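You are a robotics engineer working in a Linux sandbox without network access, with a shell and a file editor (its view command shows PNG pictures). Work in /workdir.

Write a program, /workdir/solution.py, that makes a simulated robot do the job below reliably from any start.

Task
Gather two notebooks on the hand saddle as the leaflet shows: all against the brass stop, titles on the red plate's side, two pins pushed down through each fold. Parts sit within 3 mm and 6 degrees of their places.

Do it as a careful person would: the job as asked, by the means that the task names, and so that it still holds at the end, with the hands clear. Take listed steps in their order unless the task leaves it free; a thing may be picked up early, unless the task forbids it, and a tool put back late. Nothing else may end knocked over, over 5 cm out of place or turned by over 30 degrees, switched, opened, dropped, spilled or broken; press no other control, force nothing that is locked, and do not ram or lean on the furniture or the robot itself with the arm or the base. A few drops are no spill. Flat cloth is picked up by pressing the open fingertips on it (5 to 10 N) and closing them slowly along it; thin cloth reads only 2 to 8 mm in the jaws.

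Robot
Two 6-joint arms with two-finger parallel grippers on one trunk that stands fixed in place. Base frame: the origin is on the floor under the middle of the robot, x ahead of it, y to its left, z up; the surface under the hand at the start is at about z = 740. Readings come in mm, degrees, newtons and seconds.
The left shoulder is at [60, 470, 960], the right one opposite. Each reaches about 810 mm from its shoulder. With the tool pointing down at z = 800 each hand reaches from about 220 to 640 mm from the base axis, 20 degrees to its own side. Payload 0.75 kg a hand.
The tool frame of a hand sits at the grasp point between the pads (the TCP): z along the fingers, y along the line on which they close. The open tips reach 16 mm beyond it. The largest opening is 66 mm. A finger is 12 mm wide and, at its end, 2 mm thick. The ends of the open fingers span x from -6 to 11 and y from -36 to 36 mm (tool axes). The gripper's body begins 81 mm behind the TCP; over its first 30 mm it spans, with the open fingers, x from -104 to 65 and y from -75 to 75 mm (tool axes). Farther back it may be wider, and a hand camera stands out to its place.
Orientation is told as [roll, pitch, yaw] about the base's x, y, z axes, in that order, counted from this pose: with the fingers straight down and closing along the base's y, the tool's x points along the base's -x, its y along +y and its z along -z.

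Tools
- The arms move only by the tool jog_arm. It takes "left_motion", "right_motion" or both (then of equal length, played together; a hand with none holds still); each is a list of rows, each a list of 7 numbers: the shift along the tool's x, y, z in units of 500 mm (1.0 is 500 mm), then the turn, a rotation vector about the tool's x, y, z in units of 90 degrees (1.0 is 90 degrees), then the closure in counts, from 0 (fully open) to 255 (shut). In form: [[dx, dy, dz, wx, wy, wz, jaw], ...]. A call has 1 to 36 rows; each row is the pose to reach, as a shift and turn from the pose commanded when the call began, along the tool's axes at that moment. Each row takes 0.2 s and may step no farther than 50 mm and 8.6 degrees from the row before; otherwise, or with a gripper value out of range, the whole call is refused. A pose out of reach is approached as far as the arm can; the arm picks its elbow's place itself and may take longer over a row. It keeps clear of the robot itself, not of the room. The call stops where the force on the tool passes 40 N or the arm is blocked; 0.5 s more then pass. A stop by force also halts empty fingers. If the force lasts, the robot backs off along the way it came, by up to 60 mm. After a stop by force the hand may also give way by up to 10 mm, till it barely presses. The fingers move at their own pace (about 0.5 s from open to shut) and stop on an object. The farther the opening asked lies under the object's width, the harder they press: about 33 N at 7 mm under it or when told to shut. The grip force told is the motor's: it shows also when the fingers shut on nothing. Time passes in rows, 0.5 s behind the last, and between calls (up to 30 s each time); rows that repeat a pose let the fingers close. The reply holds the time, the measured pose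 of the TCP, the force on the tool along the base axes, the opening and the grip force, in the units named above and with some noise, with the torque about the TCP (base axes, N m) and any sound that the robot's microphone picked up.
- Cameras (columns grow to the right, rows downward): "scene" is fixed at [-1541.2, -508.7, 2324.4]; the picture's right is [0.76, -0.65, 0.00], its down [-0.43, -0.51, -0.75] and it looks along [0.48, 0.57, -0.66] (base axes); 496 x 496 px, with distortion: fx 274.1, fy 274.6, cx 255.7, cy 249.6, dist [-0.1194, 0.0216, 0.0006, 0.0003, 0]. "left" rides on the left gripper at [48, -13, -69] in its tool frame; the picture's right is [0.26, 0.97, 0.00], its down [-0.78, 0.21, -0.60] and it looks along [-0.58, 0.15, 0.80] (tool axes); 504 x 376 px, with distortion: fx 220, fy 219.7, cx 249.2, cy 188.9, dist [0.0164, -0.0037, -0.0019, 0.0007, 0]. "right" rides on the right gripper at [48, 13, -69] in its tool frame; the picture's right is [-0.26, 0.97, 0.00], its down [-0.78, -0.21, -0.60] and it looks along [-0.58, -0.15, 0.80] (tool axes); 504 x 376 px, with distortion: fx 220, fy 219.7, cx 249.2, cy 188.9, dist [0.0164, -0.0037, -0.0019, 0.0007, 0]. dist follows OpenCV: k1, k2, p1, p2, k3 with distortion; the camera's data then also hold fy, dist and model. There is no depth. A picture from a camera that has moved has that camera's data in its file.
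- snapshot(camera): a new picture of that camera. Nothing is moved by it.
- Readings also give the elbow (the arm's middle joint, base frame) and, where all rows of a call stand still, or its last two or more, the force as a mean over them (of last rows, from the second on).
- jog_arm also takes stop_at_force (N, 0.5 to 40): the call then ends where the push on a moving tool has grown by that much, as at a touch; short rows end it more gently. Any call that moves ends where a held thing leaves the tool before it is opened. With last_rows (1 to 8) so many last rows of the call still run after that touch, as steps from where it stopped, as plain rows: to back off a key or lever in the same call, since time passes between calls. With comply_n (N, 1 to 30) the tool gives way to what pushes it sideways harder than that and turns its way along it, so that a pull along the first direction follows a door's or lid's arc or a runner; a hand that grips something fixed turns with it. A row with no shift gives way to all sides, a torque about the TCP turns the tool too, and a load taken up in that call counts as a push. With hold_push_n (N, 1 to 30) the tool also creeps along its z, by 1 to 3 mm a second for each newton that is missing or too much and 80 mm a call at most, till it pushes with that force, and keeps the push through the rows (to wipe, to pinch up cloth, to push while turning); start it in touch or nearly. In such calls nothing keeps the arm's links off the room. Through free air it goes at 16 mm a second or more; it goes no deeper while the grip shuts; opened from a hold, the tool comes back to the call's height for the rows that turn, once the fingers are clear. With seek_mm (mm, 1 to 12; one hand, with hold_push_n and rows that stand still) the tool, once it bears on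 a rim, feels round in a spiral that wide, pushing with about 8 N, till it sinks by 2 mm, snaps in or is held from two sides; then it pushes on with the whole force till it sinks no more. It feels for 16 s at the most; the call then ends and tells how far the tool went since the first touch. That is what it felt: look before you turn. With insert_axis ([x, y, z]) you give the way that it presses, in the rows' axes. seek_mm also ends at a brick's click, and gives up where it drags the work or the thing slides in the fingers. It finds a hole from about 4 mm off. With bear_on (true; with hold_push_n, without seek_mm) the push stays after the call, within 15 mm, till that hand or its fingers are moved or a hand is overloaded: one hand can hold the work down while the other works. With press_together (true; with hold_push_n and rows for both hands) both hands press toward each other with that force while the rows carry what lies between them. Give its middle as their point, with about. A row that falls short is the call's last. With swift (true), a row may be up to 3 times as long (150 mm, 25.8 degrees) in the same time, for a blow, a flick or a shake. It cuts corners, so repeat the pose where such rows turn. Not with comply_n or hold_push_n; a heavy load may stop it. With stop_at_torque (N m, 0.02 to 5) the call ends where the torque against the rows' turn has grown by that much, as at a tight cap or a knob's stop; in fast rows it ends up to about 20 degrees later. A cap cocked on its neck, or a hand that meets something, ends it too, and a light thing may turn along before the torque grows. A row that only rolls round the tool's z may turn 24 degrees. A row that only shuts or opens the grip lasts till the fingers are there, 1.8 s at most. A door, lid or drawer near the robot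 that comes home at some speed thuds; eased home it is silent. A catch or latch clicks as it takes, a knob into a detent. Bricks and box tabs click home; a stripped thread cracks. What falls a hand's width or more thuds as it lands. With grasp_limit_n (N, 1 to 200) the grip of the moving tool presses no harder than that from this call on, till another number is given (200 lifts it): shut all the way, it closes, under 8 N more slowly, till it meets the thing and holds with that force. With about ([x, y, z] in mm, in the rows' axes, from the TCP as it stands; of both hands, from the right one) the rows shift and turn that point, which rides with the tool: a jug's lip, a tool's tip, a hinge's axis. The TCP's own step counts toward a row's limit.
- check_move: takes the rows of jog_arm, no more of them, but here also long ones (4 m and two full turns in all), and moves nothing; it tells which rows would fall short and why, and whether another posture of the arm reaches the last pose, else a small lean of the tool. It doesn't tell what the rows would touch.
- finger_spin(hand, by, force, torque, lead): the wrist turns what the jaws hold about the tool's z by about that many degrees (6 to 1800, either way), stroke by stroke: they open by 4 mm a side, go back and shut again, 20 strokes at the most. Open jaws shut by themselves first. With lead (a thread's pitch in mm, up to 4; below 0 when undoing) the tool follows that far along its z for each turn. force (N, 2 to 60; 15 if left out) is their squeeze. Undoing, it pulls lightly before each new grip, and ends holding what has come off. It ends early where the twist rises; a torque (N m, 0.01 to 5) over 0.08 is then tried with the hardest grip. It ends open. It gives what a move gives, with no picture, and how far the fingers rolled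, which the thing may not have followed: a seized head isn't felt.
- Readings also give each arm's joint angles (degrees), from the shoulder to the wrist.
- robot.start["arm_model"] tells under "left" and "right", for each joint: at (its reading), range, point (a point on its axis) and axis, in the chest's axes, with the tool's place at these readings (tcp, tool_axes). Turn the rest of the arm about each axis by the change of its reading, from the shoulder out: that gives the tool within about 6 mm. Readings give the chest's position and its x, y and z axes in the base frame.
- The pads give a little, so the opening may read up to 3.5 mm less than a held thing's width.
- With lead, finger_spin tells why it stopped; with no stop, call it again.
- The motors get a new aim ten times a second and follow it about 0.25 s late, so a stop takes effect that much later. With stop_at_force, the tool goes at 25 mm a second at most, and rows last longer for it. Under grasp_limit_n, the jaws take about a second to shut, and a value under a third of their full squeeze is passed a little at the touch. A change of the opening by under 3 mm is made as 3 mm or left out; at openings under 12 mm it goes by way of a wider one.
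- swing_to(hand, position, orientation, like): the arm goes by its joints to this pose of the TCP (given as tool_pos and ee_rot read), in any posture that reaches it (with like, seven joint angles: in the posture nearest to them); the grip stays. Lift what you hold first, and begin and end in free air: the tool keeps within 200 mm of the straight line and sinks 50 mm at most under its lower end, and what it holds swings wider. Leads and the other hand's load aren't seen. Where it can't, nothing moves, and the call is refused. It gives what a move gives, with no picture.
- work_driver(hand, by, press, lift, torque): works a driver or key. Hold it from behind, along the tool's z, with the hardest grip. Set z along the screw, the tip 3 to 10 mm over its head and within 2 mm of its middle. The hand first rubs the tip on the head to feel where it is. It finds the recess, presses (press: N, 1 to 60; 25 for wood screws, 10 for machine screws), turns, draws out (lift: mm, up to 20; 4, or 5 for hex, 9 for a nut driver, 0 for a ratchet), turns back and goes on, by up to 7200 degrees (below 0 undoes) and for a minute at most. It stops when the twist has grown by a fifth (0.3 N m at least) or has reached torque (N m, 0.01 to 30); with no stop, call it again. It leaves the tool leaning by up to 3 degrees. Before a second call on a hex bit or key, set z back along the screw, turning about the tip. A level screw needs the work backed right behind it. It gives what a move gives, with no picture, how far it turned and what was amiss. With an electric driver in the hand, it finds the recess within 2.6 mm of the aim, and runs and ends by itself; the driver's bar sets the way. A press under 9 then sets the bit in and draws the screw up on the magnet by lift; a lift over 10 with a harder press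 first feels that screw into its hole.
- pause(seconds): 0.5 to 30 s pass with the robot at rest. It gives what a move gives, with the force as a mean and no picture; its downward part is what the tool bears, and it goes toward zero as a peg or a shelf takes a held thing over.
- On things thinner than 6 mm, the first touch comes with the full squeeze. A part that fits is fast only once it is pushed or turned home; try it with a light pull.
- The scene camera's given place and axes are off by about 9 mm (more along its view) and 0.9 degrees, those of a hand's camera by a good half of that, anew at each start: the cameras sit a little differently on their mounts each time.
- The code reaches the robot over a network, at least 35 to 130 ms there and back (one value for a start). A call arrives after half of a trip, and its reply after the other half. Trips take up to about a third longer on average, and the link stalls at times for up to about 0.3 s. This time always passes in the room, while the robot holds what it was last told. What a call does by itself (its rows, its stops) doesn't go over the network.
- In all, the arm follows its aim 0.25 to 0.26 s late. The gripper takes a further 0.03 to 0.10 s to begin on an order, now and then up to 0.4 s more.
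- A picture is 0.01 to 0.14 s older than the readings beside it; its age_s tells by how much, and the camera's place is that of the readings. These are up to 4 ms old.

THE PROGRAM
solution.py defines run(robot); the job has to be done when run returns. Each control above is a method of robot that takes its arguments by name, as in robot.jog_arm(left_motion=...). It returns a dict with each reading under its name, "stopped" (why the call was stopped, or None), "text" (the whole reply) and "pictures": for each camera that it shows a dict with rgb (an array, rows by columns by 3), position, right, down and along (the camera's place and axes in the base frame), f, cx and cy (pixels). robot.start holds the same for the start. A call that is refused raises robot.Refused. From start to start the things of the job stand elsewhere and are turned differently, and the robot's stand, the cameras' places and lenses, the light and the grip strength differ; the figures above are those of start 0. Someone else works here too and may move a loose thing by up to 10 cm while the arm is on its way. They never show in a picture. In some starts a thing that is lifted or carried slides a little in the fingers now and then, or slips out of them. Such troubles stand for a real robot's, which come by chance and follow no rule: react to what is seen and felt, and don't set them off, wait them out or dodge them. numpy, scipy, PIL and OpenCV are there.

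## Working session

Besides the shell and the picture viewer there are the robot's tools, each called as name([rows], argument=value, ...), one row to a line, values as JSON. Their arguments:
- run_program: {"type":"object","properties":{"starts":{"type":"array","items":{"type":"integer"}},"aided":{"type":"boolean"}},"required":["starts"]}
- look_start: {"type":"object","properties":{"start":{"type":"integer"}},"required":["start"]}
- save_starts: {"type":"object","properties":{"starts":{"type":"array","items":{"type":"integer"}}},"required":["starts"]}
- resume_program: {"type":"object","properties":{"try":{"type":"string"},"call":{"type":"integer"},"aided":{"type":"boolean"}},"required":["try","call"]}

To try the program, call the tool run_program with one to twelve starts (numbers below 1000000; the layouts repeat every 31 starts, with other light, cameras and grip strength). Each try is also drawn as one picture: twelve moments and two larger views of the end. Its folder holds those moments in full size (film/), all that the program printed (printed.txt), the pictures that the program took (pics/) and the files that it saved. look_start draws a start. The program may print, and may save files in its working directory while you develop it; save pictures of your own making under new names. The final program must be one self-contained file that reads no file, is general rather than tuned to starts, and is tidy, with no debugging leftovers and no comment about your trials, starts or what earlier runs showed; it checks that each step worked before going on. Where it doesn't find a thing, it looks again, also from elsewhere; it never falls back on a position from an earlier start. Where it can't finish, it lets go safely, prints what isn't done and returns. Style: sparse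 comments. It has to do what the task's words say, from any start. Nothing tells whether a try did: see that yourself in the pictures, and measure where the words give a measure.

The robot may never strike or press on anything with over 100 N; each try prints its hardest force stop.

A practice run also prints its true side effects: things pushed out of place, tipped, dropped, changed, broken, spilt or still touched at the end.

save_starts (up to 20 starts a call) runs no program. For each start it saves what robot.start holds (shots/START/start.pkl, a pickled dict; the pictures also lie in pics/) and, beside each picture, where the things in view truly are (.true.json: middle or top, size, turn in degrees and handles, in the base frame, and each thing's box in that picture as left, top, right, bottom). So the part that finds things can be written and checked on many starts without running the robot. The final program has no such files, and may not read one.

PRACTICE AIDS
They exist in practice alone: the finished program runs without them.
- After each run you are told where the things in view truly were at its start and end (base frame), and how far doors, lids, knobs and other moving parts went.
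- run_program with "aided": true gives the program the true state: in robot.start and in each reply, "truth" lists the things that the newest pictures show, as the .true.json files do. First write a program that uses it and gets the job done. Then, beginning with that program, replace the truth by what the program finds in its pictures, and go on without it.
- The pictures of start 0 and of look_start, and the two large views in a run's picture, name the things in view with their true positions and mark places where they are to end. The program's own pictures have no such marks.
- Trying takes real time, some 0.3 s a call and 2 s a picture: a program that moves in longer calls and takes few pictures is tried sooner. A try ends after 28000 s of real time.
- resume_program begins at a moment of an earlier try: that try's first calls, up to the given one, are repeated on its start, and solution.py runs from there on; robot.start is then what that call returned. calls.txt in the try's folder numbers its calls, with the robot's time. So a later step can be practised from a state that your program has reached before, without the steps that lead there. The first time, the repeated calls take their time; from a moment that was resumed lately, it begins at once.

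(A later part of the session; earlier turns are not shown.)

```bash
cd /workdir && cat src/b_vision.py
```

```text
# ---------------------------------------------------------------- pictures

GATED = {"red": 0.1, "white": 0.45, "yellow": 0.45, "blue": 0.45, "teal": 0.55, "purple": 0.45}
Marks = namedtuple("Marks", "owner points tangents share shaft colour")


def ramp(value, low, high):
    return np.clip((value - low) / (high - low), 0, 1)


class View:
    """An undistorted picture of a hand camera with the readings that belong to it."""

    def __init__(self, hand, picture, readings, openings):
        self.hand, self.readings, self.openings = hand, readings, openings
        self.f, self.centre = picture["f"], np.array([picture["cx"], picture["cy"]])
        rgb = np.asarray(picture["rgb"], np.float32)
        self.size = np.array(rgb.shape[1::-1])
        lens = np.array([[self.f, 0, picture["cx"]], [0, picture.get("fy", self.f), picture["cy"]], [0, 0, 1]])
        ideal = lens.copy()
        ideal[1, 1] = self.f
        maps = cv2.initUndistortRectifyMap(lens, np.array(picture.get("dist", np.zeros(5)), float), None, ideal,
                                           rgb.shape[1::-1], cv2.CV_32FC1)
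        self.image = np.clip(cv2.remap(rgb, *maps, cv2.INTER_CUBIC, borderMode=cv2.BORDER_REPLICATE), 0, 255)
        self.clear = np.zeros(rgb.shape[:2], np.uint8)
        self.clear[(maps[0] > 3) & (maps[0] < self.size[0] - 4) & (maps[1] > 3) & (maps[1] < self.size[1] - 4)] = 1
        self.clear[[0, -1]] = self.clear[:, [0, -1]] = 0
        soft = cv2.GaussianBlur(self.image, (0, 0), 1.0) + 8
        self.tone = 100 * np.log(np.dstack([soft[..., 0] / soft[..., 1], soft[..., 2] / soft[..., 1], soft.max(2)]))
        self.camera, self.wood, self.maps = None, None, {}

    def project(self, points, camera=None):
        camera = self.camera if camera is None else camera
        p = (points - camera[:3, 3]) @ camera[:3, :3]
        depth = p[..., 2:]
        return np.where(depth > 5, self.f * p[..., :2] / np.maximum(depth, 5) + self.centre, -1e4)

    def at(self, image, pixels):
        p = np.clip(pixels + 0.5, 0, self.size - 1).astype(int)
        return image[p[..., 1], p[..., 0]]

    def blank(self, pieces, margin):
        """Marks as hidden what convex pieces, given in the camera's frame, cover."""
        mask = np.zeros_like(self.clear)
        for p in (piece for piece in pieces if piece[:, 2].max() > 20):
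            pixels = self.f * p[:, :2] / np.maximum(p[:, 2:], 4) + self.centre
            cv2.fillConvexPoly(mask, cv2.convexHull(np.round(pixels).astype(np.int32)), 1)
        self.clear[cv2.dilate(mask, cv2.getStructuringElement(cv2.MORPH_ELLIPSE, (margin, margin))) > 0] = 0

    def mask_fingers(self, mount):
        self.blank([apply(inv(mount), piece) for piece in finger_hulls(self.openings[self.hand])], 9)

    def colour(self, name):
        """How well each pixel suits a colour (0 to 1), judged against the board's wood."""
        if name not in self.maps:
            self.maps[name] = self.rate(name).astype(np.float32)
        return self.maps[name]

    def rate(self, name):
        if name == "edge":
            soft = cv2.GaussianBlur(self.image, (0, 0), 1.0)
            slope = np.sqrt(sum(cv2.Sobel(soft, cv2.CV_32F, *d) ** 2 for d in ((1, 0), (0, 1))).sum(2)) / 8
            return cv2.GaussianBlur(ramp(slope, 3, 14), (0, 0), 1.0)
        red, blue, light = np.moveaxis(self.tone - self.wood, -1, 0)
        return {
            "white": lambda: ramp(blue, 7, 13) * ramp(-blue, -33, -27) * ramp(red, -22, -16) * ramp(-red, -4, 0)
            * ramp(light, -55, -35),
            "yellow": lambda: ramp(-blue, 12, 22) * ramp(red, -16, -9) * ramp(light, -70, -45),
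            "blue": lambda: ramp(blue, 21, 29) * ramp(-red, 14, 21) * ramp(red, -55, -43) * ramp(light, -70, -45),
            "teal": lambda: ramp(blue, 6, 13) * ramp(-red, 8, 26) * (1 - self.colour("blue") * ramp(light, -35, -20)),
            "purple": lambda: ramp(red, 3, 16) * ramp(blue, 2, 12) * (1 - self.colour("red")),
            "red": lambda: ramp(red, 30, 55) * ramp(red - blue, 25, 45),
            "label": lambda: ramp(blue, 5, 11) * ramp(red, -24, -17) * ramp(-red, -7, -1),
            "plate": lambda: ramp(red, 6, 14) * ramp(blue, -2, 5),
            "brass": lambda: ramp(-blue, 8, 22) * ramp(red, -2, 5),
            "steel": lambda: ramp(-light, 8, 20) * ramp(light, -85, -65) * ramp(red, -22, -15) * ramp(-red, -14, -7)
            * ramp(blue, -16, -8) * ramp(-blue, -28, -20),
        }[name]()

    def profile(self, image, pixels, normals, offsets, width=3.0):
        along = np.c_[normals[:, 1], -normals[:, 0]]
        rows = pixels[:, None] + offsets[None, :, None] * normals[:, None]
        strips = [(rows + k * along[:, None]).astype(np.float32) for k in np.linspace(-width, width, 5)]
        return np.mean([cv2.remap(image, s[..., 0], s[..., 1], cv2.INTER_CUBIC, borderMode=cv2.BORDER_REPLICATE)
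                        for s in strips], 0)

    def contrast(self, pixels, normals, reach, marks=None):
        """Edge strength along each normal, and how well the colours on both sides suit the mark."""
        offsets = np.arange(-np.ceil(reach) - 6, np.ceil(reach) + 6.1, 0.5)
        slope = 2 * gaussian_filter1d(self.profile(self.image, pixels, normals, offsets), 1.2, 1, 1, mode="nearest")
        g = np.linalg.norm(slope, axis=2)
        gate = np.ones_like(g)
        if marks is None:
            return offsets, g, gate
        for k in np.flatnonzero(marks.shaft):
            half = int(np.clip(round(2 * SHAFT_RADIUS * self.f / np.linalg.norm(marks.points[k] - self.camera[:3, 3])), 3, 8))
            g[k] = 1.5 * np.sqrt(np.maximum(-(np.roll(slope[k], half, 0) * np.roll(slope[k], -half, 0)).sum(1), 0))
        for colour, floor in GATED.items():
            rows = (marks.colour == colour) & ~marks.shaft
            if rows.any():
                shown = self.profile(self.colour(colour), pixels[rows], normals[rows], offsets)
                gate[rows] = floor + (1 - floor) * ramp(np.abs(np.roll(shown, 5, 1) - np.roll(shown, -5, 1)), 0.1, 0.6)
        return offsets, g, gate

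    def find_edges(self, pixels, normals, reach, marks=None):
        """Offset (px) along each normal to the likeliest edge, and a weight for it."""
        reach = np.broadcast_to(reach, len(pixels))[:, None]
        offsets, g, gate = self.contrast(pixels, normals, reach.max(), marks)
        mid, near = g[:, 1:-1], offsets[1:-1]
        peaks = (mid > g[:, :-2]) & (mid >= g[:, 2:]) & (mid > 3) & (np.abs(near) <= reach + 0.5)
        merit = peaks * np.minimum(mid, 25) * gate[:, 1:-1] * np.exp(-0.5 * (near / (0.6 * reach)) ** 2)
        i, k = merit.argmax(1) + 1, np.arange(len(pixels))
        a, b, c = g[k, i - 1], g[k, i], g[k, i + 1]
        found = merit.max(1) > 0
        offset = offsets[i] + 0.25 * (a - c) / np.minimum(a - 2 * b + c, -1e-6)
        return np.where(found, offset, 0), found * np.minimum(b / 12, 1) * gate[k, i]

    def normals(self, points, tangents, camera=None):
        step = unit(self.project(points + 0.3 * tangents, camera) - self.project(points, camera))
        return np.c_[-step[:, 1], step[:, 0]]


def fit_mount(views, given):
    """The camera's pose in the tool's frame, from the outline of the open fingers."""
    view = View.__new__(View)
    view.__dict__.update(views[0].__dict__, image=np.max([v.image for v in views], 0))
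    points, tangents, inner = finger_outline(OPEN)
    normals = view.normals(points, tangents, given)
    normals *= np.sign(((view.project(points, given) - view.project(inner, given)) * normals).sum(1))[:, None]
    light = cv2.GaussianBlur(np.clip(view.image.max(2), 50, 110), (0, 0), 1.5)

    def score(tries):
        pixels = view.project(points - tries[:, None], given)
        return (view.at(light, pixels + 3 * normals) - view.at(light, pixels - 3 * normals)).mean(1)

    def mount(x):
        return pose(twist(x)[:3, :3] @ given[:3, :3], given[:3, 3] + x[3:])

    x = np.r_[0, 0, 0, climb(score, np.zeros(3), np.full(3, 9.0), 8, 3000)[0]]
    prior = np.array([6, 6, 6, 1e-3, 1e-3, 1e-3])
    for reach in (5, 3, 2, 2):
        pixels = view.project(points, mount(x))
        offset, weight = view.find_edges(pixels, normals, reach)
        jac = np.array([((view.project(points, mount(x + d * 0.01)) - pixels) * normals).sum(1) * 100
                        for d in np.eye(6)]).T
        step = np.zeros(6)
        for _ in range(5):
            w = 4 * weight / (1 + ((offset - jac @ step) / (0.2 * reach)) ** 2)
            step = np.linalg.solve(jac.T @ (jac * w[:, None]) + np.diag(prior), jac.T @ (w * offset) - prior * x)
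        x += step
    return mount(x), np.mean((weight > 0) & (np.abs(offset) < 1))


# ---------------------------------------------------------------- the scene

class Thing:
    def __init__(self, kind, colour, local, parent, index):
        self.kind, self.colour, self.local, self.parent, self.index = kind, colour, local, parent, index
        self.shape = SHAPES[kind]
        self.tracked, self.facing = kind != "pin", 0.0
        self.support, self.samples, self.shaft_seen = 0.0, 0, 0

    def __repr__(self):
        return f"{self.colour} {self.kind}"


class Scene:
    """Kalman filter over the errors of both arms and the poses of all things."""

    # joint zeros, sag under load, the shoulder's place, the tool's place, and a rest that changes with the posture
    ARM_SPREAD = np.r_[1.5, 1, 1, 2.5, 1.5, 2.5, 0.15, 0.3, 0.4, 0.3, 0.3, 0.3, 3, 3, 3, 0.3, 0.3, 0.3, 0.8, 0.8, 0.8,
                       0.15, 0.15, 0.15, 0.7, 0.7, 0.7]
    RESTING = np.array([0.1, 0.1, 20, 30, 30, 0.2])

    def __init__(self):
        n = len(self.ARM_SPREAD)
        self.errors = {hand: np.zeros(n) for hand in HANDS}
        self.index = {hand: np.arange(n) + k * n for k, hand in enumerate(HANDS)}
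        self.cov = np.diag(np.tile(self.ARM_SPREAD, 2) ** 2)
        self.readings, self.openings, self.seen_at, self.mounts, self.wood = {}, {}, {}, {}, {}
        self.things = []

    def add(self, kind, colour, local, spread):
        thing = Thing(kind, colour, local, None, len(self.cov) + np.arange(6))
        self.cov = np.pad(self.cov, (0, 6))
        self.things.append(thing)
        self.put(thing, local, spread)
        return thing

    def put(self, thing, local, spread, parent=None):
        thing.local, thing.parent = local, parent
        self.cov[thing.index] = self.cov[:, thing.index] = 0
        self.loosen(thing, spread)

    def turn_round(self, thing):
        flip = np.array([-1, -1, 1, -1, -1, 1])
        thing.local, thing.facing = thing.local @ turn(2, 180), -thing.facing
        self.cov[thing.index] *= flip[:, None]
        self.cov[:, thing.index] *= flip

    def loosen(self, thing, spread):
        self.cov[thing.index, thing.index] += np.square(spread)

    def tool(self, hand, q=None, errors=None):
        q = self.readings[hand] if q is None else q
        e = self.errors[hand] if errors is None else errors
        true = q + e[:6]
        true[[1, 2, 4]] += e[6:9] * gravity_load(hand, q)[[1, 2, 4]]
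        base = shift(*shoulder(hand))
        return base @ twist(e[9:15]) @ inv(base) @ forward(hand, true) @ twist(e[15:21] + e[21:27])

    def tool_jacobian(self, hand):
        back, e = inv(self.tool(hand)), self.errors[hand]
        return np.array([untwist(back @ self.tool(hand, errors=e + d * 0.01)) * 100 for d in np.eye(len(e))]).T

    def joints_for(self, hand, goal):
        """The readings at which the tool truly has this pose."""
        aim = goal
        for _ in range(4):
            aim = aim @ inv(self.tool(hand, joints(hand, aim))) @ goal
        return joints(hand, aim)

    def frame(self, of):
        if of is None:
            return np.eye(4)
        return self.tool(of) if of in HANDS else self.frame(of.parent) @ of.local

    def aim(self, view):
        self.readings.update(view.readings)
        view.camera = self.tool(view.hand) @ self.mounts[view.hand]

    def nudge(self, x):
        for hand in HANDS:
            self.errors[hand] = self.errors[hand] + x[self.index[hand]]
        for thing in self.things:
            thing.local = thing.local @ twist(x[thing.index])

    def triangles(self, without=()):
        return np.concatenate([apply(self.frame(t), t.shape.triangles) for t in self.things if t not in without])

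    def mask_hand(self, view, hand):
        """Blanks what the other hand covers in a view."""
        self.aim(view)
        tool = self.tool(hand)
        view.blank([apply(inv(view.camera) @ tool, piece) for piece in finger_hulls(self.openings[hand]) + BODY_BOXES], 5)

    def solids(self, without=()):
        """Poses and convex hulls of all that the hands must keep clear of."""
        things = [t for t in self.things if t not in without]
        return ([(self.frame(t), h) for t in things for h in t.shape.hulls]
                + [(self.frame(t), PIN_BLOCK) for t in things if t.kind == "pin" and t.parent is None]
                + [(self.frame(self.things[0]), LEAFLET), (np.eye(4), TABLE)])

    def visible(self, view, points, without=()):
        ok = view.at(view.clear, view.project(points)) > 0
        ok[ok] = ~hidden(view.camera[:3, 3], points[ok], self.triangles(without))
        return ok

    def outline(self, view, things):
        """Evenly spaced visible marks on the things' edges and along the pins' shafts."""
        parts = [np.zeros((0, 9))]
        for number, thing in enumerate(things):
            shape, frame, pin = thing.shape, self.frame(thing), thing.kind == "pin"
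            sight = apply(inv(frame), view.camera[:3, 3]) - shape.edges.mean(1)
            a, b = (sight * shape.face_a).sum(1) > 0, (sight * shape.face_b).sum(1) > 0
            edges = [(edge, False) for edge in shape.edges[(a != b) | (a & b & shape.crease)]]
            if pin:
                standing_in_block = thing.parent is None and frame[2, 2] > 0.9
                edges.append(([(0, 0, -PIN_HEAD - 1), (0, 0, -34 if standing_in_block else 3 - PIN_LENGTH)], True))
            for edge, shaft in edges:
                start, end = apply(frame, edge)
                length = np.linalg.norm(end - start)
                if length < (1 if pin else 5):
                    continue
                line = np.linspace(start, end, int(length / 4) + 3)
                pixels = view.project(line)
                inside = ((pixels > -20) & (pixels < view.size + 20)).all(1)
                if inside.sum() < 2:
                    continue
                run = np.r_[0, np.cumsum(np.linalg.norm(np.diff(pixels[inside], axis=0), axis=1))]
                count = max(int((run[-1] - 4) / (4 if pin else 7)), int(pin))
                if count < 1:
                    continue
                spots = 2 + (np.arange(count) + 0.5) * (run[-1] - 4) / count
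                points = np.array([np.interp(spots, run, c) for c in line[inside].T]).T
                parts.append(np.c_[points, np.tile(np.r_[(end - start) / length, number, 1 / (1 + count / 12), shaft], (count, 1))])
        rows = np.concatenate(parts)
        rows = rows[self.visible(view, rows[:, :3])]
        owner = rows[:, 6].astype(int)
        return Marks(owner, rows[:, :3], rows[:, 3:6], rows[:, 7], rows[:, 8] > 0, np.array([t.colour for t in things])[owner])

    def jacobian(self, view, things, owner, points, normals, arms):
        """Change of each point's picture along its normal with every unknown."""
        p = apply(inv(view.camera), points)
        slope = np.c_[normals, -(normals * p[:, :2]).sum(1) / p[:, 2]] * view.f / p[:, 2:] @ view.camera[:3, :3].T
        jac = np.zeros((len(points), len(self.cov)))

        def add(of, rows, sign):
            m = self.frame(of)
            block = sign * np.c_[np.radians(np.cross(points[rows] - m[:3, 3], slope[rows])) @ m[:3, :3],
                                 slope[rows] @ m[:3, :3]]
            if of in HANDS:
                jac[np.ix_(rows, self.index[of])] += block @ arms[of]
            else:
                jac[np.ix_(rows, of.index)] += block

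        add(view.hand, np.arange(len(points)), -1)
        for number, of in enumerate(things):
            while of is not None:
                add(of, np.flatnonzero(owner == number), 1)
                of = None if of in HANDS else of.parent
        return jac, p[:, 2]

    def coarse_step(self, view, pixels, normals, jac, marks):
        """Draws from the present uncertainty till the model lies on strong edges."""
        values, vectors = np.linalg.eigh(self.cov)
        root = vectors * np.sqrt(np.maximum(values, 0))
        u, s, vt = np.linalg.svd(jac @ root, full_matrices=False)
        k = int(np.clip((s > 0.4 * np.sqrt(len(pixels))).sum(), 1, 14))
        offsets, g, gate = view.contrast(pixels, normals, 30, marks)
        g = gaussian_filter1d(np.minimum(g, 12) * gate, 2.2, 1) * marks.share[:, None]
        rows = np.arange(len(pixels))

        def score(tries):
            columns = np.round(2 * (tries @ (u[:, :k] * s[:k]).T - offsets[0])).astype(int)
            return g[rows, np.clip(columns, 0, len(offsets) - 1)].sum(1) - 4 * (tries ** 2).sum(1)

        return root @ vt[:k].T @ climb(score, np.zeros(k), np.ones(k), 10, 1500)[0]

    def observe(self, view, without=()):
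        """Corrects the unknowns by the things at rest in a picture."""
        self.mask_hand(view, HANDS[view.hand == "left"])
        self.judge_light(view)
        for hand in HANDS:
            self.forget_posture(hand)
        self.fit(view, [t for t in self.things if t.tracked and t.parent not in HANDS and t not in without])

    def track(self, view, thing, spread, scales=(1, 3)):
        """Fits one thing that may have shifted by about spread, or by a multiple of it."""
        before, results = self.state(), []
        for scale in scales:
            self.restore(before)
            self.loosen(thing, scale * np.array(spread))
            self.fit(view, [thing])
            results.append((thing.support - 0.04 * scale, self.state()))
            if thing.support > 0.85:
                break
        self.restore(max(results, key=lambda result: result[0])[1])
        self.aim(view)

    def state(self):
        return dict(self.errors), self.cov.copy(), [dict(vars(thing)) for thing in self.things]

    def restore(self, state):
        self.errors, self.cov = dict(state[0]), state[1].copy()
        for thing, values in zip(self.things, state[2]):
            vars(thing).update(values)

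    def fit(self, view, things):
        arms = {hand: self.tool_jacobian(hand) for hand in HANDS}
        x, cov = np.zeros(len(self.cov)), self.cov
        for thing in things:
            thing.support, thing.samples = 0.0, 0
        for limit in (None, 7, 4, 2.5, 2):
            self.aim(view)
            marks = self.outline(view, things)
            if len(marks.points) < 6:
                break
            pixels, normals = view.project(marks.points), view.normals(marks.points, marks.tangents)
            jac, depth = self.jacobian(view, things, marks.owner, marks.points, normals, arms)
            doubt = np.sqrt(((jac @ self.cov) * jac).sum(1))
            if limit is None:
                if np.percentile(doubt, 90) > 1.8:
                    x = self.coarse_step(view, pixels, normals, jac, marks)
                    self.nudge(x)
                continue
            reach = np.clip(3 * doubt, 2, limit)
            offset, weight = view.find_edges(pixels, normals, reach, marks)
            noise = 0.3 ** 2 + (0.2 * view.f / depth) ** 2
            wanted, new = offset + jac @ x, x
            for k in range(6):
                miss = wanted - jac @ new
                w = weight * marks.share / noise / (1 + miss ** 2 / np.maximum(noise * 1.5, (reach / (2 + k)) ** 2)) ** 2
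                gain = np.eye(len(x)) + self.cov @ (jac.T @ (jac * w[:, None]))
                new = np.linalg.solve(gain, self.cov @ (jac.T @ (w * wanted)))
            cov = np.linalg.solve(gain, self.cov)
            self.nudge(new - x)
            x = new
            good = (weight > 0.2) & (np.abs(wanted - jac @ x) < 0.4 + 1.2 * np.sqrt(noise))
            for number, thing in enumerate(things):
                own = marks.owner == number
                thing.samples, thing.support = own.sum(), good[own].sum() / max(own.sum(), 1)
                thing.shaft_seen = good[own & marks.shaft].sum()
        self.cov = (cov + cov.T) / 2
        self.aim(view)

    def forget_posture(self, hand):
        q, rest = self.readings[hand], self.index[hand][21:]
        keep = 0.97 * np.exp(-np.abs(q - self.seen_at.get(hand, q)).max() / 25)
        self.seen_at[hand] = q
        self.errors[hand] = self.errors[hand] * np.r_[np.ones(21), np.full(6, keep)]
        self.cov[rest] *= keep
        self.cov[:, rest] *= keep
        self.cov[rest, rest] += (1 - keep ** 2) * self.ARM_SPREAD[21:] ** 2

    def judge_light(self, view):
        points = apply(self.frame(self.things[0]), grid(np.arange(-405, 406, 15), np.arange(-145, 146, 15), [0]))
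        tones = view.at(view.tone, view.project(points[self.visible(view, points)]))
        tones = tones[(tones[:, 0] > -4) & (tones[:, 0] < 24) & (tones[:, 1] > -36) & (tones[:, 1] < -4)]
        if len(tones) > 40:
            self.wood[view.hand] = np.r_[np.median(tones[:, :2], 0), np.percentile(tones[:, 2], 60)]
        view.wood, view.maps = self.wood.get(view.hand, np.array([10.0, -21, 528])), {}

    def colour_share(self, view, thing, points, colour):
        """Mean suitability of the visible ones among a thing's points, and their share."""
        points = apply(self.frame(thing), points)
        seen = points[self.visible(view, points)]
        return (view.at(view.colour(colour), view.project(seen)).mean() if len(seen) else 0.0), len(seen) / len(points)

    def judge_facing(self, view, thing):
        """Adds to the evidence that the title or the red plate lies on the thing's -y side."""
        if thing.kind == "saddle":
            points, normal, colour = grid(np.arange(-138, -55, 4), (-44, -48, -52), [12.7]), (0, 0, 1), "plate"
        else:
            points, normal, colour = leaf_points(np.arange(35, 57, 3), np.arange(18, 54, 5)), (0, -0.94, 0.34), "label"
            points = points[points[:, 1] < 0] - (0, 0.5, 0)
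        for sign, side in ((1, np.eye(4)), (-1, turn(2, 180))):
            sight = apply(inv(self.frame(thing) @ side), view.camera[:3, 3]) - points.mean(0)
            clarity = min(max(unit(sight) @ normal - 0.15, 0) * 600 / np.linalg.norm(sight), 1)
            shown, share = self.colour_share(view, thing, apply(side, points), colour)
            thing.facing += sign * clarity * share * np.clip((shown - 0.3) / 0.3, -0.7, 1)


# ---------------------------------------------------------------- finding things

def leaf_points(xs, depths):
    """Points on both outer faces of a fold, by their depth under the ridge."""
    g = grid(xs, (-1, 1), depths)
    return np.c_[g[:, 0], g[:, 1] * (1.1 + g[:, 2] * SLOPE), FOLD_HEIGHT - g[:, 2]]


def template(kind, colour):
    """Groups of points with the colour that they should show and their weight."""
    if kind == "saddle":
        g = grid((-145, -100, -55, 55, 100, 145), (-1, 1), (15, 60, 100))
        stop = grid([0], (-1, 1), (8, 35, 60, 85, 110))
        rim = np.r_[grid(np.linspace(-150, 150, 9), [0], [RIDGE_Z]), grid(np.linspace(-150, 150, 7), (-55, 55), [5]),
                    grid((-165, 165), (-35, 0, 35), [5])]
        return [(np.c_[g[:, 0], g[:, 1] * g[:, 2] * SLOPE, RIDGE_Z - g[:, 2]], "steel", 0.6),
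                (np.c_[stop[:, 0], stop[:, 1] * (2 + stop[:, 2] * SLOPE), 144 - stop[:, 2]], "brass", 0.8),
                (rim, "edge", 0.6)]
    if kind == "pin":
        head = np.array([(0, 0, -2), (0, 0, -8), (0, 0, -14), (4, 0, -8), (-4, 0, -8), (0, 4, -8), (0, -4, -8)], float)
        return [(head, "red", 1.6), (np.c_[ring(24, 6), np.full(6, -8)], "red", -0.6)]
    rim = np.r_[leaf_points((-70, 70), (15, 43, 70)), leaf_points((-50, -17, 17, 50), [FOLD_HEIGHT]),
                grid((-50, -17, 17, 50), [0], [FOLD_HEIGHT])]
    beyond = np.r_[leaf_points((-84, 84), (10, 45, 80)), grid((-50, 0, 50), [0], [FOLD_HEIGHT + 22])]
    return [(leaf_points((-64, -32, 0, 32, 64), (7, 43, 79)), colour, 1.3), (rim, "edge", 0.7), (beyond, colour, -0.5)]


def rests(tries, z):
    """Rotations and positions for rows of x, y, yaw and, if given, roll, pitch and rise."""
    full = np.pad(tries, ((0, 0), (0, 6 - tries.shape[1])))
    return Rotation.from_euler("ZYX", full[:, [2, 4, 3]], degrees=True).as_matrix(), np.c_[full[:, :2], z + full[:, 5]]


def match(views, groups, rots, places):
    total = 0
    for points, colour, weight in groups:
        world = (points @ rots.transpose(0, 2, 1) + places[:, None]).astype(np.float32)
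        seen, shown = 0, 0
        for view in views:
            pixels = view.project(world, view.camera.astype(np.float32))
            clear = view.at(view.clear, pixels)
            seen, shown = seen + clear.sum(1), shown + (clear * view.at(view.colour(colour), pixels)).sum(1)
        total = total + weight * shown / (seen + 0.25 * len(points))
    return total


def search(views, kind, colour, centre, extent, count=1, z=BOARD_Z, avoid=()):
    """The best poses of a thing within extent of centre, each with its score (about 1 to 2 when right)."""
    groups = template(kind, colour)
    step, apart = (5, 25) if kind == "pin" else (12, 55)
    spots = grid(*[np.arange(c - e, c + e + 1, step) for c, e in zip(centre, extent)])
    probe = {"pin": groups[:1], "saddle": groups[1:2]}.get(kind, [(grid([0], [0], (25, 50, 75)), colour, 1)])
    merit = match(views, probe, *rests(np.c_[spots, np.zeros(len(spots))], z))
    spots = spots[np.argsort(-merit)[:220 * count]]
    yaws = [0] if kind == "pin" else np.arange(0, 180, 12)
    tries = np.c_[np.repeat(spots, len(yaws), 0), np.tile(yaws, len(spots))]
    merit = match(views, groups, *rests(tries, z))
    for place in avoid:
        merit[np.linalg.norm(tries[:, :2] - place[:2], axis=1) < apart * 0.7] = -9
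    found = []
    for _ in range(count + 2):
        first = tries[merit.argmax()]
        merit[np.linalg.norm(tries[:, :2] - first[:2], axis=1) < apart] = -9
        best, top = climb(lambda t: match(views, groups, *rests(t, z)), first, (step * 0.6, step * 0.6, 6), 5, 200)
        if kind in ("section", "cover"):
            tilted, higher = climb(lambda t: match(views, groups, *rests(t, z)), np.r_[best, 0, 0, -2],
                                   (5, 5, 3, 7, 4, 3), 9, 300)
            best, top = (tilted, higher) if higher > top + 0.06 else (best, top)
        rots, places = rests(best[None], z)
        found.append((top, pose(rots[0], places[0])))
    kept = []
    for top, m in sorted(found, key=lambda item: -item[0]):
        if all(np.linalg.norm(m[:2, 3] - other[:2]) > apart * 0.7 for other in [k[:3, 3] for _, k in kept] + list(avoid)):
            kept.append((top, m))
    return kept[:count]


def board_border(view):
    """Rays through the pixels where wood meets the green table."""
    red, blue, light = np.moveaxis(view.tone, -1, 0)
    wood = (red > 0) & (red < 26) & (blue > -40) & (blue < -8) & (light > 450)
    table = (red < -9) & (red > -36) & (blue > -32) & (blue < -4) & (light > 370)
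    wood, table = (cv2.dilate(cv2.erode((m & (view.clear > 0)).astype(np.uint8), np.ones((5, 5))), np.ones((9, 9)))
                   for m in (wood, table))
    pixels = np.argwhere(wood & table & view.clear)[::12, ::-1]
    return unit(np.c_[pixels - view.centre, np.full(len(pixels), view.f)])


def find_board(scene, views):
    """The board's pose and a first guess of the joint zeros, with the share of the border that they explain."""
    borders = [board_border(view) for view in views]
    outward = np.array([(1, 0, 0), (0, 1, 0), (-1, 0, 0), (0, -1, 0)], float)
    half = np.array([420.0, 160, 420, 160])

    def misses(x):
        for k, hand in enumerate(HANDS):
            scene.errors[hand][:6] = x[3 + 6 * k:9 + 6 * k]
        back, parts = inv(standing(*x[:3])), []
        for view, rays in zip(views, borders):
            scene.aim(view)
            camera = back @ view.camera
            eye, rays = camera[:3, 3], rays @ camera[:3, :3].T
            ground = eye + rays * (eye[2] / np.maximum(-rays[:, 2:], 0.1))
            side = (ground @ outward.T - half).argmax(1)
            edge = outward * half[:, None] - np.outer(outward @ eye > half, (0, 0, BOARD_Z - TABLE_Z))
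            planes = unit(np.cross(edge - eye, np.cross(outward, (0, 0, 1))))
            parts.append(view.f * (rays * planes[side]).sum(1))
        return np.concatenate(parts)

    def cost(x, scale):
        m = misses(x) / scale
        return np.r_[m / np.sqrt(1 + m ** 2), 0.5 * x[3:] / np.tile(scene.ARM_SPREAD[:6], 2)]

    best = None
    for place in ((470, 20), (540, 90), (430, -50)):
        x = np.r_[place, -90, np.zeros(12)]
        for scale in (40, 15, 6, 3):
            fit = least_squares(cost, x, args=(scale,), x_scale=np.r_[8, 8, np.ones(13)], max_nfev=12)
            x = fit.x
        best = fit if best is None or fit.cost < best.cost else best
        if np.mean(np.abs(misses(best.x)) < 4) > 0.7:
            break
    return standing(*best.x[:3]), np.mean(np.abs(misses(best.x)) < 4)
```

```bash
cd /workdir && cat dev/tail.py dev/build.py dev/g1.py dev/rp.py dev/n.sh dev/t2.py; ls runs
```

```text
# ---- dev harness
import pickle, os, sys, traceback, time
np.set_printoptions(suppress=True,precision=1,linewidth=200,floatmode='fixed')
REC=None
np.set_printoptions(legacy='1.25')
def note(*a):
    if REC is None or REC.r is None: print(f"[{len(REC.log) if REC else ''}]",*a)
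    elif len(REC.log)>=len(REC.old):
        with open('notes.txt','a') as f: print(f"[{len(REC.log)}]",*a,file=f)
def describe(g):
    if g is None: return ''
    z=-g[:3,2]; return f"along{np.degrees(np.arcsin(z[0])):.0f} across{np.degrees(np.arctan2(z[1],z[2])):.0f} off{apply(g,TIP)[0]:.0f} cam{np.sign(g[0,0]):+.0f}"
def true_thing(thing,sc):
    c=apply(sc.frame(thing),(0,0,{'saddle':72,'pin':-30,'board':5}.get(thing.kind,43)))
    L=[x for x in REC.truth if x['name'].endswith(thing.kind) and (thing.kind in('saddle','board') or thing.colour in x['name'])]
    return min(L,key=lambda x:np.linalg.norm(x['centre']-c)) if L else None
def check(tag,job,thing):
    sc=job.scene; S=sc.frame(job.saddle); m=inv(S)@sc.frame(thing); k={'pin':-30}.get(thing.kind,43)
    o=f"{tag} {thing.colour} sup{thing.support:.2f}/{thing.samples} S{job.saddle.support:.2f}/{job.saddle.samples} est{apply(m,(0,0,k))} rpy{(Rotation.from_matrix(m[:3,:3]).as_euler('xyz',degrees=True)+90)%180-90}"
    t,s=true_thing(thing,sc),true_thing(job.saddle,sc)
    if t and s:
        yaw=s['yaw']+180*(np.cos(np.radians(s['yaw']-heading(S)))<0)
        o+=f" true{apply(inv(standing(*s['centre'][:2],yaw)),t['centre'])} y{(t['yaw']-yaw+90)%180-90:.0f} t{t['tilt']}"
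    for h in HANDS:
        if job.arms[h].held: o+=f" F{job.arms[h].force} o{job.arms[h].opening}"
    note(o)
    if HOOK: HOOK(tag,job,thing)
HOOK=None
def verdict(T):
    S=[x for x in T if x['name'].endswith('saddle')]
    if not S: return 'no saddle'
    B=inv(standing(*S[0]['centre'][:2],S[0]['yaw'])); good=0; bad=[]
    for x in T:
        c=apply(B,x['centre']); n=x['name']; dy=(x['yaw']-S[0]['yaw']+180)%360-180
        if n.endswith('register pin'): e=min(np.linalg.norm(c-(a,0,127)) for a in(-109,-39,39,109)); a=x['tilt']
        elif 'folded' in n:
            z=dict(white=84,yellow=88,blue=92).get(n.split()[0],96); xs=dict(teal=[-74],purple=[74]).get(n.split()[0],[-74,74])
            e=min(np.linalg.norm(c-(a,0,z)) for a in xs); a=max(x['tilt'],abs(dy if z==96 else (dy+90)%180-90))
        else: continue
        if e<2.4 and a<5: good+=1
        else: bad.append(f"{n.split()[0]}{c.round().astype(int)}a{a:.0f}")
    return f"GOOD {good} bad {' '.join(bad[:4])}"
def _pack(r):
    r=dict(r)
    if r.get('pictures'): r['pictures']={k:dict(v,rgb=cv2.imencode('.png',np.asarray(v['rgb']))[1]) for k,v in r['pictures'].items()}
    return r
def _unpack(r):
    r=dict(r)
    if r.get('pictures'): r['pictures']={k:dict(v,rgb=cv2.imdecode(v['rgb'],1)) for k,v in r['pictures'].items()}
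    return r
class EndOfLog(BaseException): pass
class Recorder:
    def __init__(s,robot,old=None,n=None):
        s.r=robot; s.log=[]; s.old=old['log'][:n] if old else []; s.truth=[]
        s.start=_unpack(old['start']) if old else robot.start
        s.Refused=robot.Refused if robot else type('Refused',(Exception,),{})
    def __getattr__(s,name):
        def call(**kw):
            def is_trim(n,kw):
                r=kw.get('left_motion') or kw.get('right_motion'); return n=='jog_arm' and len(r) in(2,4) and np.allclose(r[0],r[1])
            def key(n,kw):
                r=kw.get('left_motion') or kw.get('right_motion')
                return (n,kw.get('camera')) if not r else ('left_motion' in kw,is_trim(n,kw),r[0][6],'grasp_limit_n' in kw)
            k=len(s.log); j=k
            while j<len(s.old) and key(*s.old[j][:2])!=key(name,kw) and s.old[j][0]!='snapshot' and not(is_trim(name,kw)): j+=1
            if j<len(s.old) and key(*s.old[j][:2])==key(name,kw) or j==len(s.old): s.log+=s.old[k:j]; k=j
            if k<len(s.old) and name=='jog_arm' and key(*s.old[k][:2])!=key(name,kw):
                return [e[2] for e in s.log if e[0]!='snapshot' and not isinstance(e[2],str)][-1]
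            if k<len(s.old):
                if s.old[k][0]!=name: print('DIVERGED at',k,s.old[k][0],name); raise EndOfLog
                s.log.append(s.old[k]); r=s.old[k][2]
                if isinstance(r,str): raise s.Refused(r)
                r=_unpack(r)
            else:
                if s.r is None: raise EndOfLog
                try: r=getattr(s.r,name)(**kw)
                except s.Refused as e: s.log.append((name,kw,str(e))); note('REFUSED',name,e); raise
                s.log.append((name,kw,_pack(r)))
            if r.get('stopped'): note('STOPPED',r['stopped'])
            if r.get('truth') and name=='snapshot':
                t=r['truth']; s.truth=t['things'] if isinstance(t,dict) else t
            return r
        return call
_follow=Arm.follow
def _fo(self,*a,**k):
    if REC.old and len(REC.log)>=len(REC.old) and not getattr(self,'live',0):
        self.live=1; self.bias=np.zeros(6); self.command=self.q-self.friction(self.q)[0]
    return _follow(self,*a,**k)
Arm.follow=_fo
_run=run
def run(robot):
    global REC
    REC=Recorder(robot,*((pickle.load(open(REPLAY[0],'rb')),REPLAY[1]) if REPLAY else ()))
    t0=time.process_time()
    try: _run(REC)
    except EndOfLog: pass
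    except Exception as e:
        note(traceback.format_exc()); print('EXC',len(REC.log),repr(e))
    finally:
        if robot and 'truth' in robot.start: REC.old=[]; REC.snapshot(camera='scene'); print(verdict(REC.truth))
        note('cpu',round(time.process_time()-t0))
        if robot: pickle.dump(dict(start=_pack(REC.start),log=REC.log),open('log.pkl','wb'))
# python3 dev/build.py [log.pkl N] [extra.py]: dev build; python3 dev/build.py final: clean build
import sys,glob,re,os
def source(): return ''.join(open(f).read() for f in sorted(glob.glob('/workdir/src/*.py')))
def dev(replay=None,extra=''): return source()+extra+open('/workdir/dev/tail.py').read()+f"REPLAY={replay!r}\n"
if __name__=='__main__':
    a=sys.argv[1:]
    if a==['final']: s=re.sub(r'(?m)^ *(note|check)\(.*\n','',source())
    else:
        extra=open(a.pop()).read() if a and a[-1].endswith('.py') else ''
        s=dev((os.path.abspath(a[0]),int(a[1])) if a else None,extra)
    open('/workdir/solution.py','w').write(s); compile(s,'s','exec')

def gather(self,fold,half,layer):
    scene=self.scene
    for colour,hand,force,depth,along,across,off,mode in TRIALS:
        arm=self.take_over(hand); fold=max([t for t in scene.things if t.colour==colour],key=lambda t:t.local[1,3]*SIDE[hand])
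        flip=max((0,180),key=lambda s:(scene.frame(fold)@turn(2,s))[:3,0]@unit(scene.frame(fold)[:3,3]-shoulder(hand)))
        F=lambda: scene.frame(fold)@turn(2,flip)
        g=shift(off,0,FOLD_HEIGHT-depth)@turn(0,across)@turn(1,along)@DOWN@shift(*-TIP)
        arm.jaw=int(255*(1-FOLD_OPENING/OPEN)); (arm.travel if np.linalg.norm((arm.tool-F()@g)[:3,3])>90 else arm.go)(raised(F()@g,40)); self.look(arm,fold,(1,1,3,4,4,1))
        arm.go(F()@g,.5); arm.trim(F()@g,tolerance=(1.5,1.5,2.5),tries=2); p0=arm.tool.copy(); F0=F()
        arm.grip(0,force); o=[arm.opening,arm.reply[hand+'_finger_force']]
        ok=arm.go(raised(p0,25),mode); o.append(arm.opening)
        if ok: arm.snap(); o.append(f"t{true_thing(fold,scene)['tilt']}")
        for a in (15,30) if mode==.6 else ():
            if ok: ok=arm.go(raised(p0,25+a)@shift(*TIP)@turn(1,a)@shift(*-TIP),.6); o.append(arm.opening)
        if ok: arm.go(p0,.3)
        note('TRIAL',colour,force,depth,along,across,off,mode,o)
        arm.grip(FOLD_OPENING); arm.go(raised(arm.tool,40),.5)
    raise EndOfLog
Job.gather=gather
TRIALS=[('white','left',f,d,al,ac,off,m) for f,d,al,ac,off,m in [(10,18,0,0,0,.6),(10,18,0,0,0,.1),(10,18,0,0,10,.5),(10,18,0,0,-20,.5),(20,18,0,0,-20,.5),(10,18,0,6,0,.5),(10,18,-30,0,0,.6),(10,18,-30,0,4,.5),(10,18,30,0,0,.5),(10,18,-30,0,-15,.5),(10,18,30,0,15,.5),(20,18,-30,0,0,.6),(4,18,0,0,0,.6),(10,40,0,0,0,.6),(10,40,-30,0,-15,.5),(10,6,0,0,0,.6),(10,6,-30,0,-15,.5)]]+[('blue','left',25,18,-30,0,-15,.5),('teal','left',200,18,0,0,0,.5)]
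# offline replay: python3 dev/rp.py log.pkl [scale cols call...] -> overlays of the looks that ended at these calls
import sys; sys.path[:0]=['/workdir','/workdir/dev']
import build; from ov0 import tile
def replay(log,n=10**6,want=(),scale=1,crop=None,quiet=False,extra='',dots=True):
    G={}; exec(build.dev((log,n),extra),G); ims={}; np=G['np']; cv2=G['cv2']
    if quiet: G['note']=lambda *a:None
    lk=G['Job'].look
    def look(job,arm,thing=None,*a,**k):
        v=lk(job,arm,thing,*a,**k); sc=job.scene; c=len(G['REC'].log); G['JOB']=job; G['VIEW']=v
        if c in want:
            P=sc.outline(v,[t for t in sc.things if t.tracked or t is thing]).points; px=v.project(P); im=(v.image+(1-v.clear[...,None])*(0,0,40)).clip(0,255).astype(np.uint8)
            if crop:
                a=np.clip(v.project(sc.frame(thing)[:3,3]).astype(int)-crop//2,0,v.size-crop); im=im[a[1]:a[1]+crop,a[0]:a[0]+crop]; px=px-a
            im=cv2.resize(im,None,fx=scale,fy=scale,interpolation=cv2.INTER_CUBIC)
            for a in px if dots else (): cv2.circle(im,tuple(((a+.5)*scale*16-8).astype(int)),10,(255,0,255),-1,cv2.LINE_AA,4)
            im=np.ascontiguousarray(im[::-1,::-1]); cv2.putText(im,str(c),(5,20),0,.6,(255,255,0),2); ims[c]=im
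        return v
    G['Job'].look=look; G['run'](None)
    return G,[ims[c] for c in want if c in ims]
if __name__=='__main__':
    import os
    a=sys.argv; want=[int(x) for x in a[4:]]
    G,ims=replay(a[1],max(want) if want else 10**6,want,float(a[2]) if want else 1,quiet=bool(want),crop=int(os.environ.get('CROP',0)))
    if ims: tile(ims,int(a[3]))
#!/bin/bash
# compact notes: n.sh run from to
awk -F'[][]' -v a=${2:-0} -v b=${3:-99999} '{k=$2+0} k>=a&&k<=b' runs/$1/notes.txt | sed -E 's/\[ +/[/g; s/ +/ /g; s/([0-9])\.0([] ])/\1\2/g' | cut -c1-${4:-160}
# planner on true layouts
import sys,time; sys.path[:0]=['.','dev']
import build; exec(build.dev())
from stats import things as truth
for s in map(int,sys.argv[1:]) if sys.argv[1:] else range(31):
    t0=time.time(); sc=Scene(); th=truth(s); o=[]
    for kind in ('board','saddle','section','cover','pin'):
        for x in th:
            if x['name'].endswith(kind): sc.add(kind,x['name'].split()[0],standing(*x['centre'][:2],x['yaw'],812 if kind=='pin' else 752),np.ones(6))
    job=Job.__new__(Job); job.scene=sc; job.saddle=sc.things[1]
    for layer,(kind,*colours) in enumerate(LAYERS):
        lh=1 if sc.frame(job.saddle)[1,0]>0 else -1
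        for half in (lh,-lh)[::1 if layer%2 else -1]:
            fold=max([t for t in sc.things if t.colour==colours[half>0] and t.parent is None],key=lambda t:sc.frame(t)[1,3]*half*lh)
            goals=job.goals(fold,half,layer); txt=fold.colour[0]
            for _ in range(3):
                plan=plan_carry(sc,fold,sc.frame(fold),goals,bound=30); relay=plan_relay(sc,fold,goals) if plan[0]>4 else plan
                direct=plan[1] and plan[0]<=relay[0]+2; c,h,g,goal=plan if direct else relay
                if not h: txt+='FAIL'; break
                d=[int(x) for x in __import__('re').findall(r'-?\d+',describe(g))]
                txt+=f"{h[0].upper()}{c:.0f}"+(f"({d[0]},{d[1]},{d[2]})" if c>2.5 and direct else '')
                if direct: break
                fold.local=goal; txt+='>'
            sc.put(fold,job.seat(half,layer),np.ones(6),job.saddle); o.append(txt)
    print(s,' '.join(o),f"{time.time()-t0:.0f}s")
002_start1
004_start0
005_start1
006_start1
007_start0
007_start1
008_start0
009_start12
009_start13
009_start14
009_start18
009_start26
009_start3
009_start4
009_start5
010_start0
011_start0
012_start0
013_start0
014_start0
015_start0
016_start0
017_start0
018_start0
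019_start0
020_start1
020_start2
020_start3
020_start4
020_start7
020_start8
021_start2
022_start2
023_start2
```

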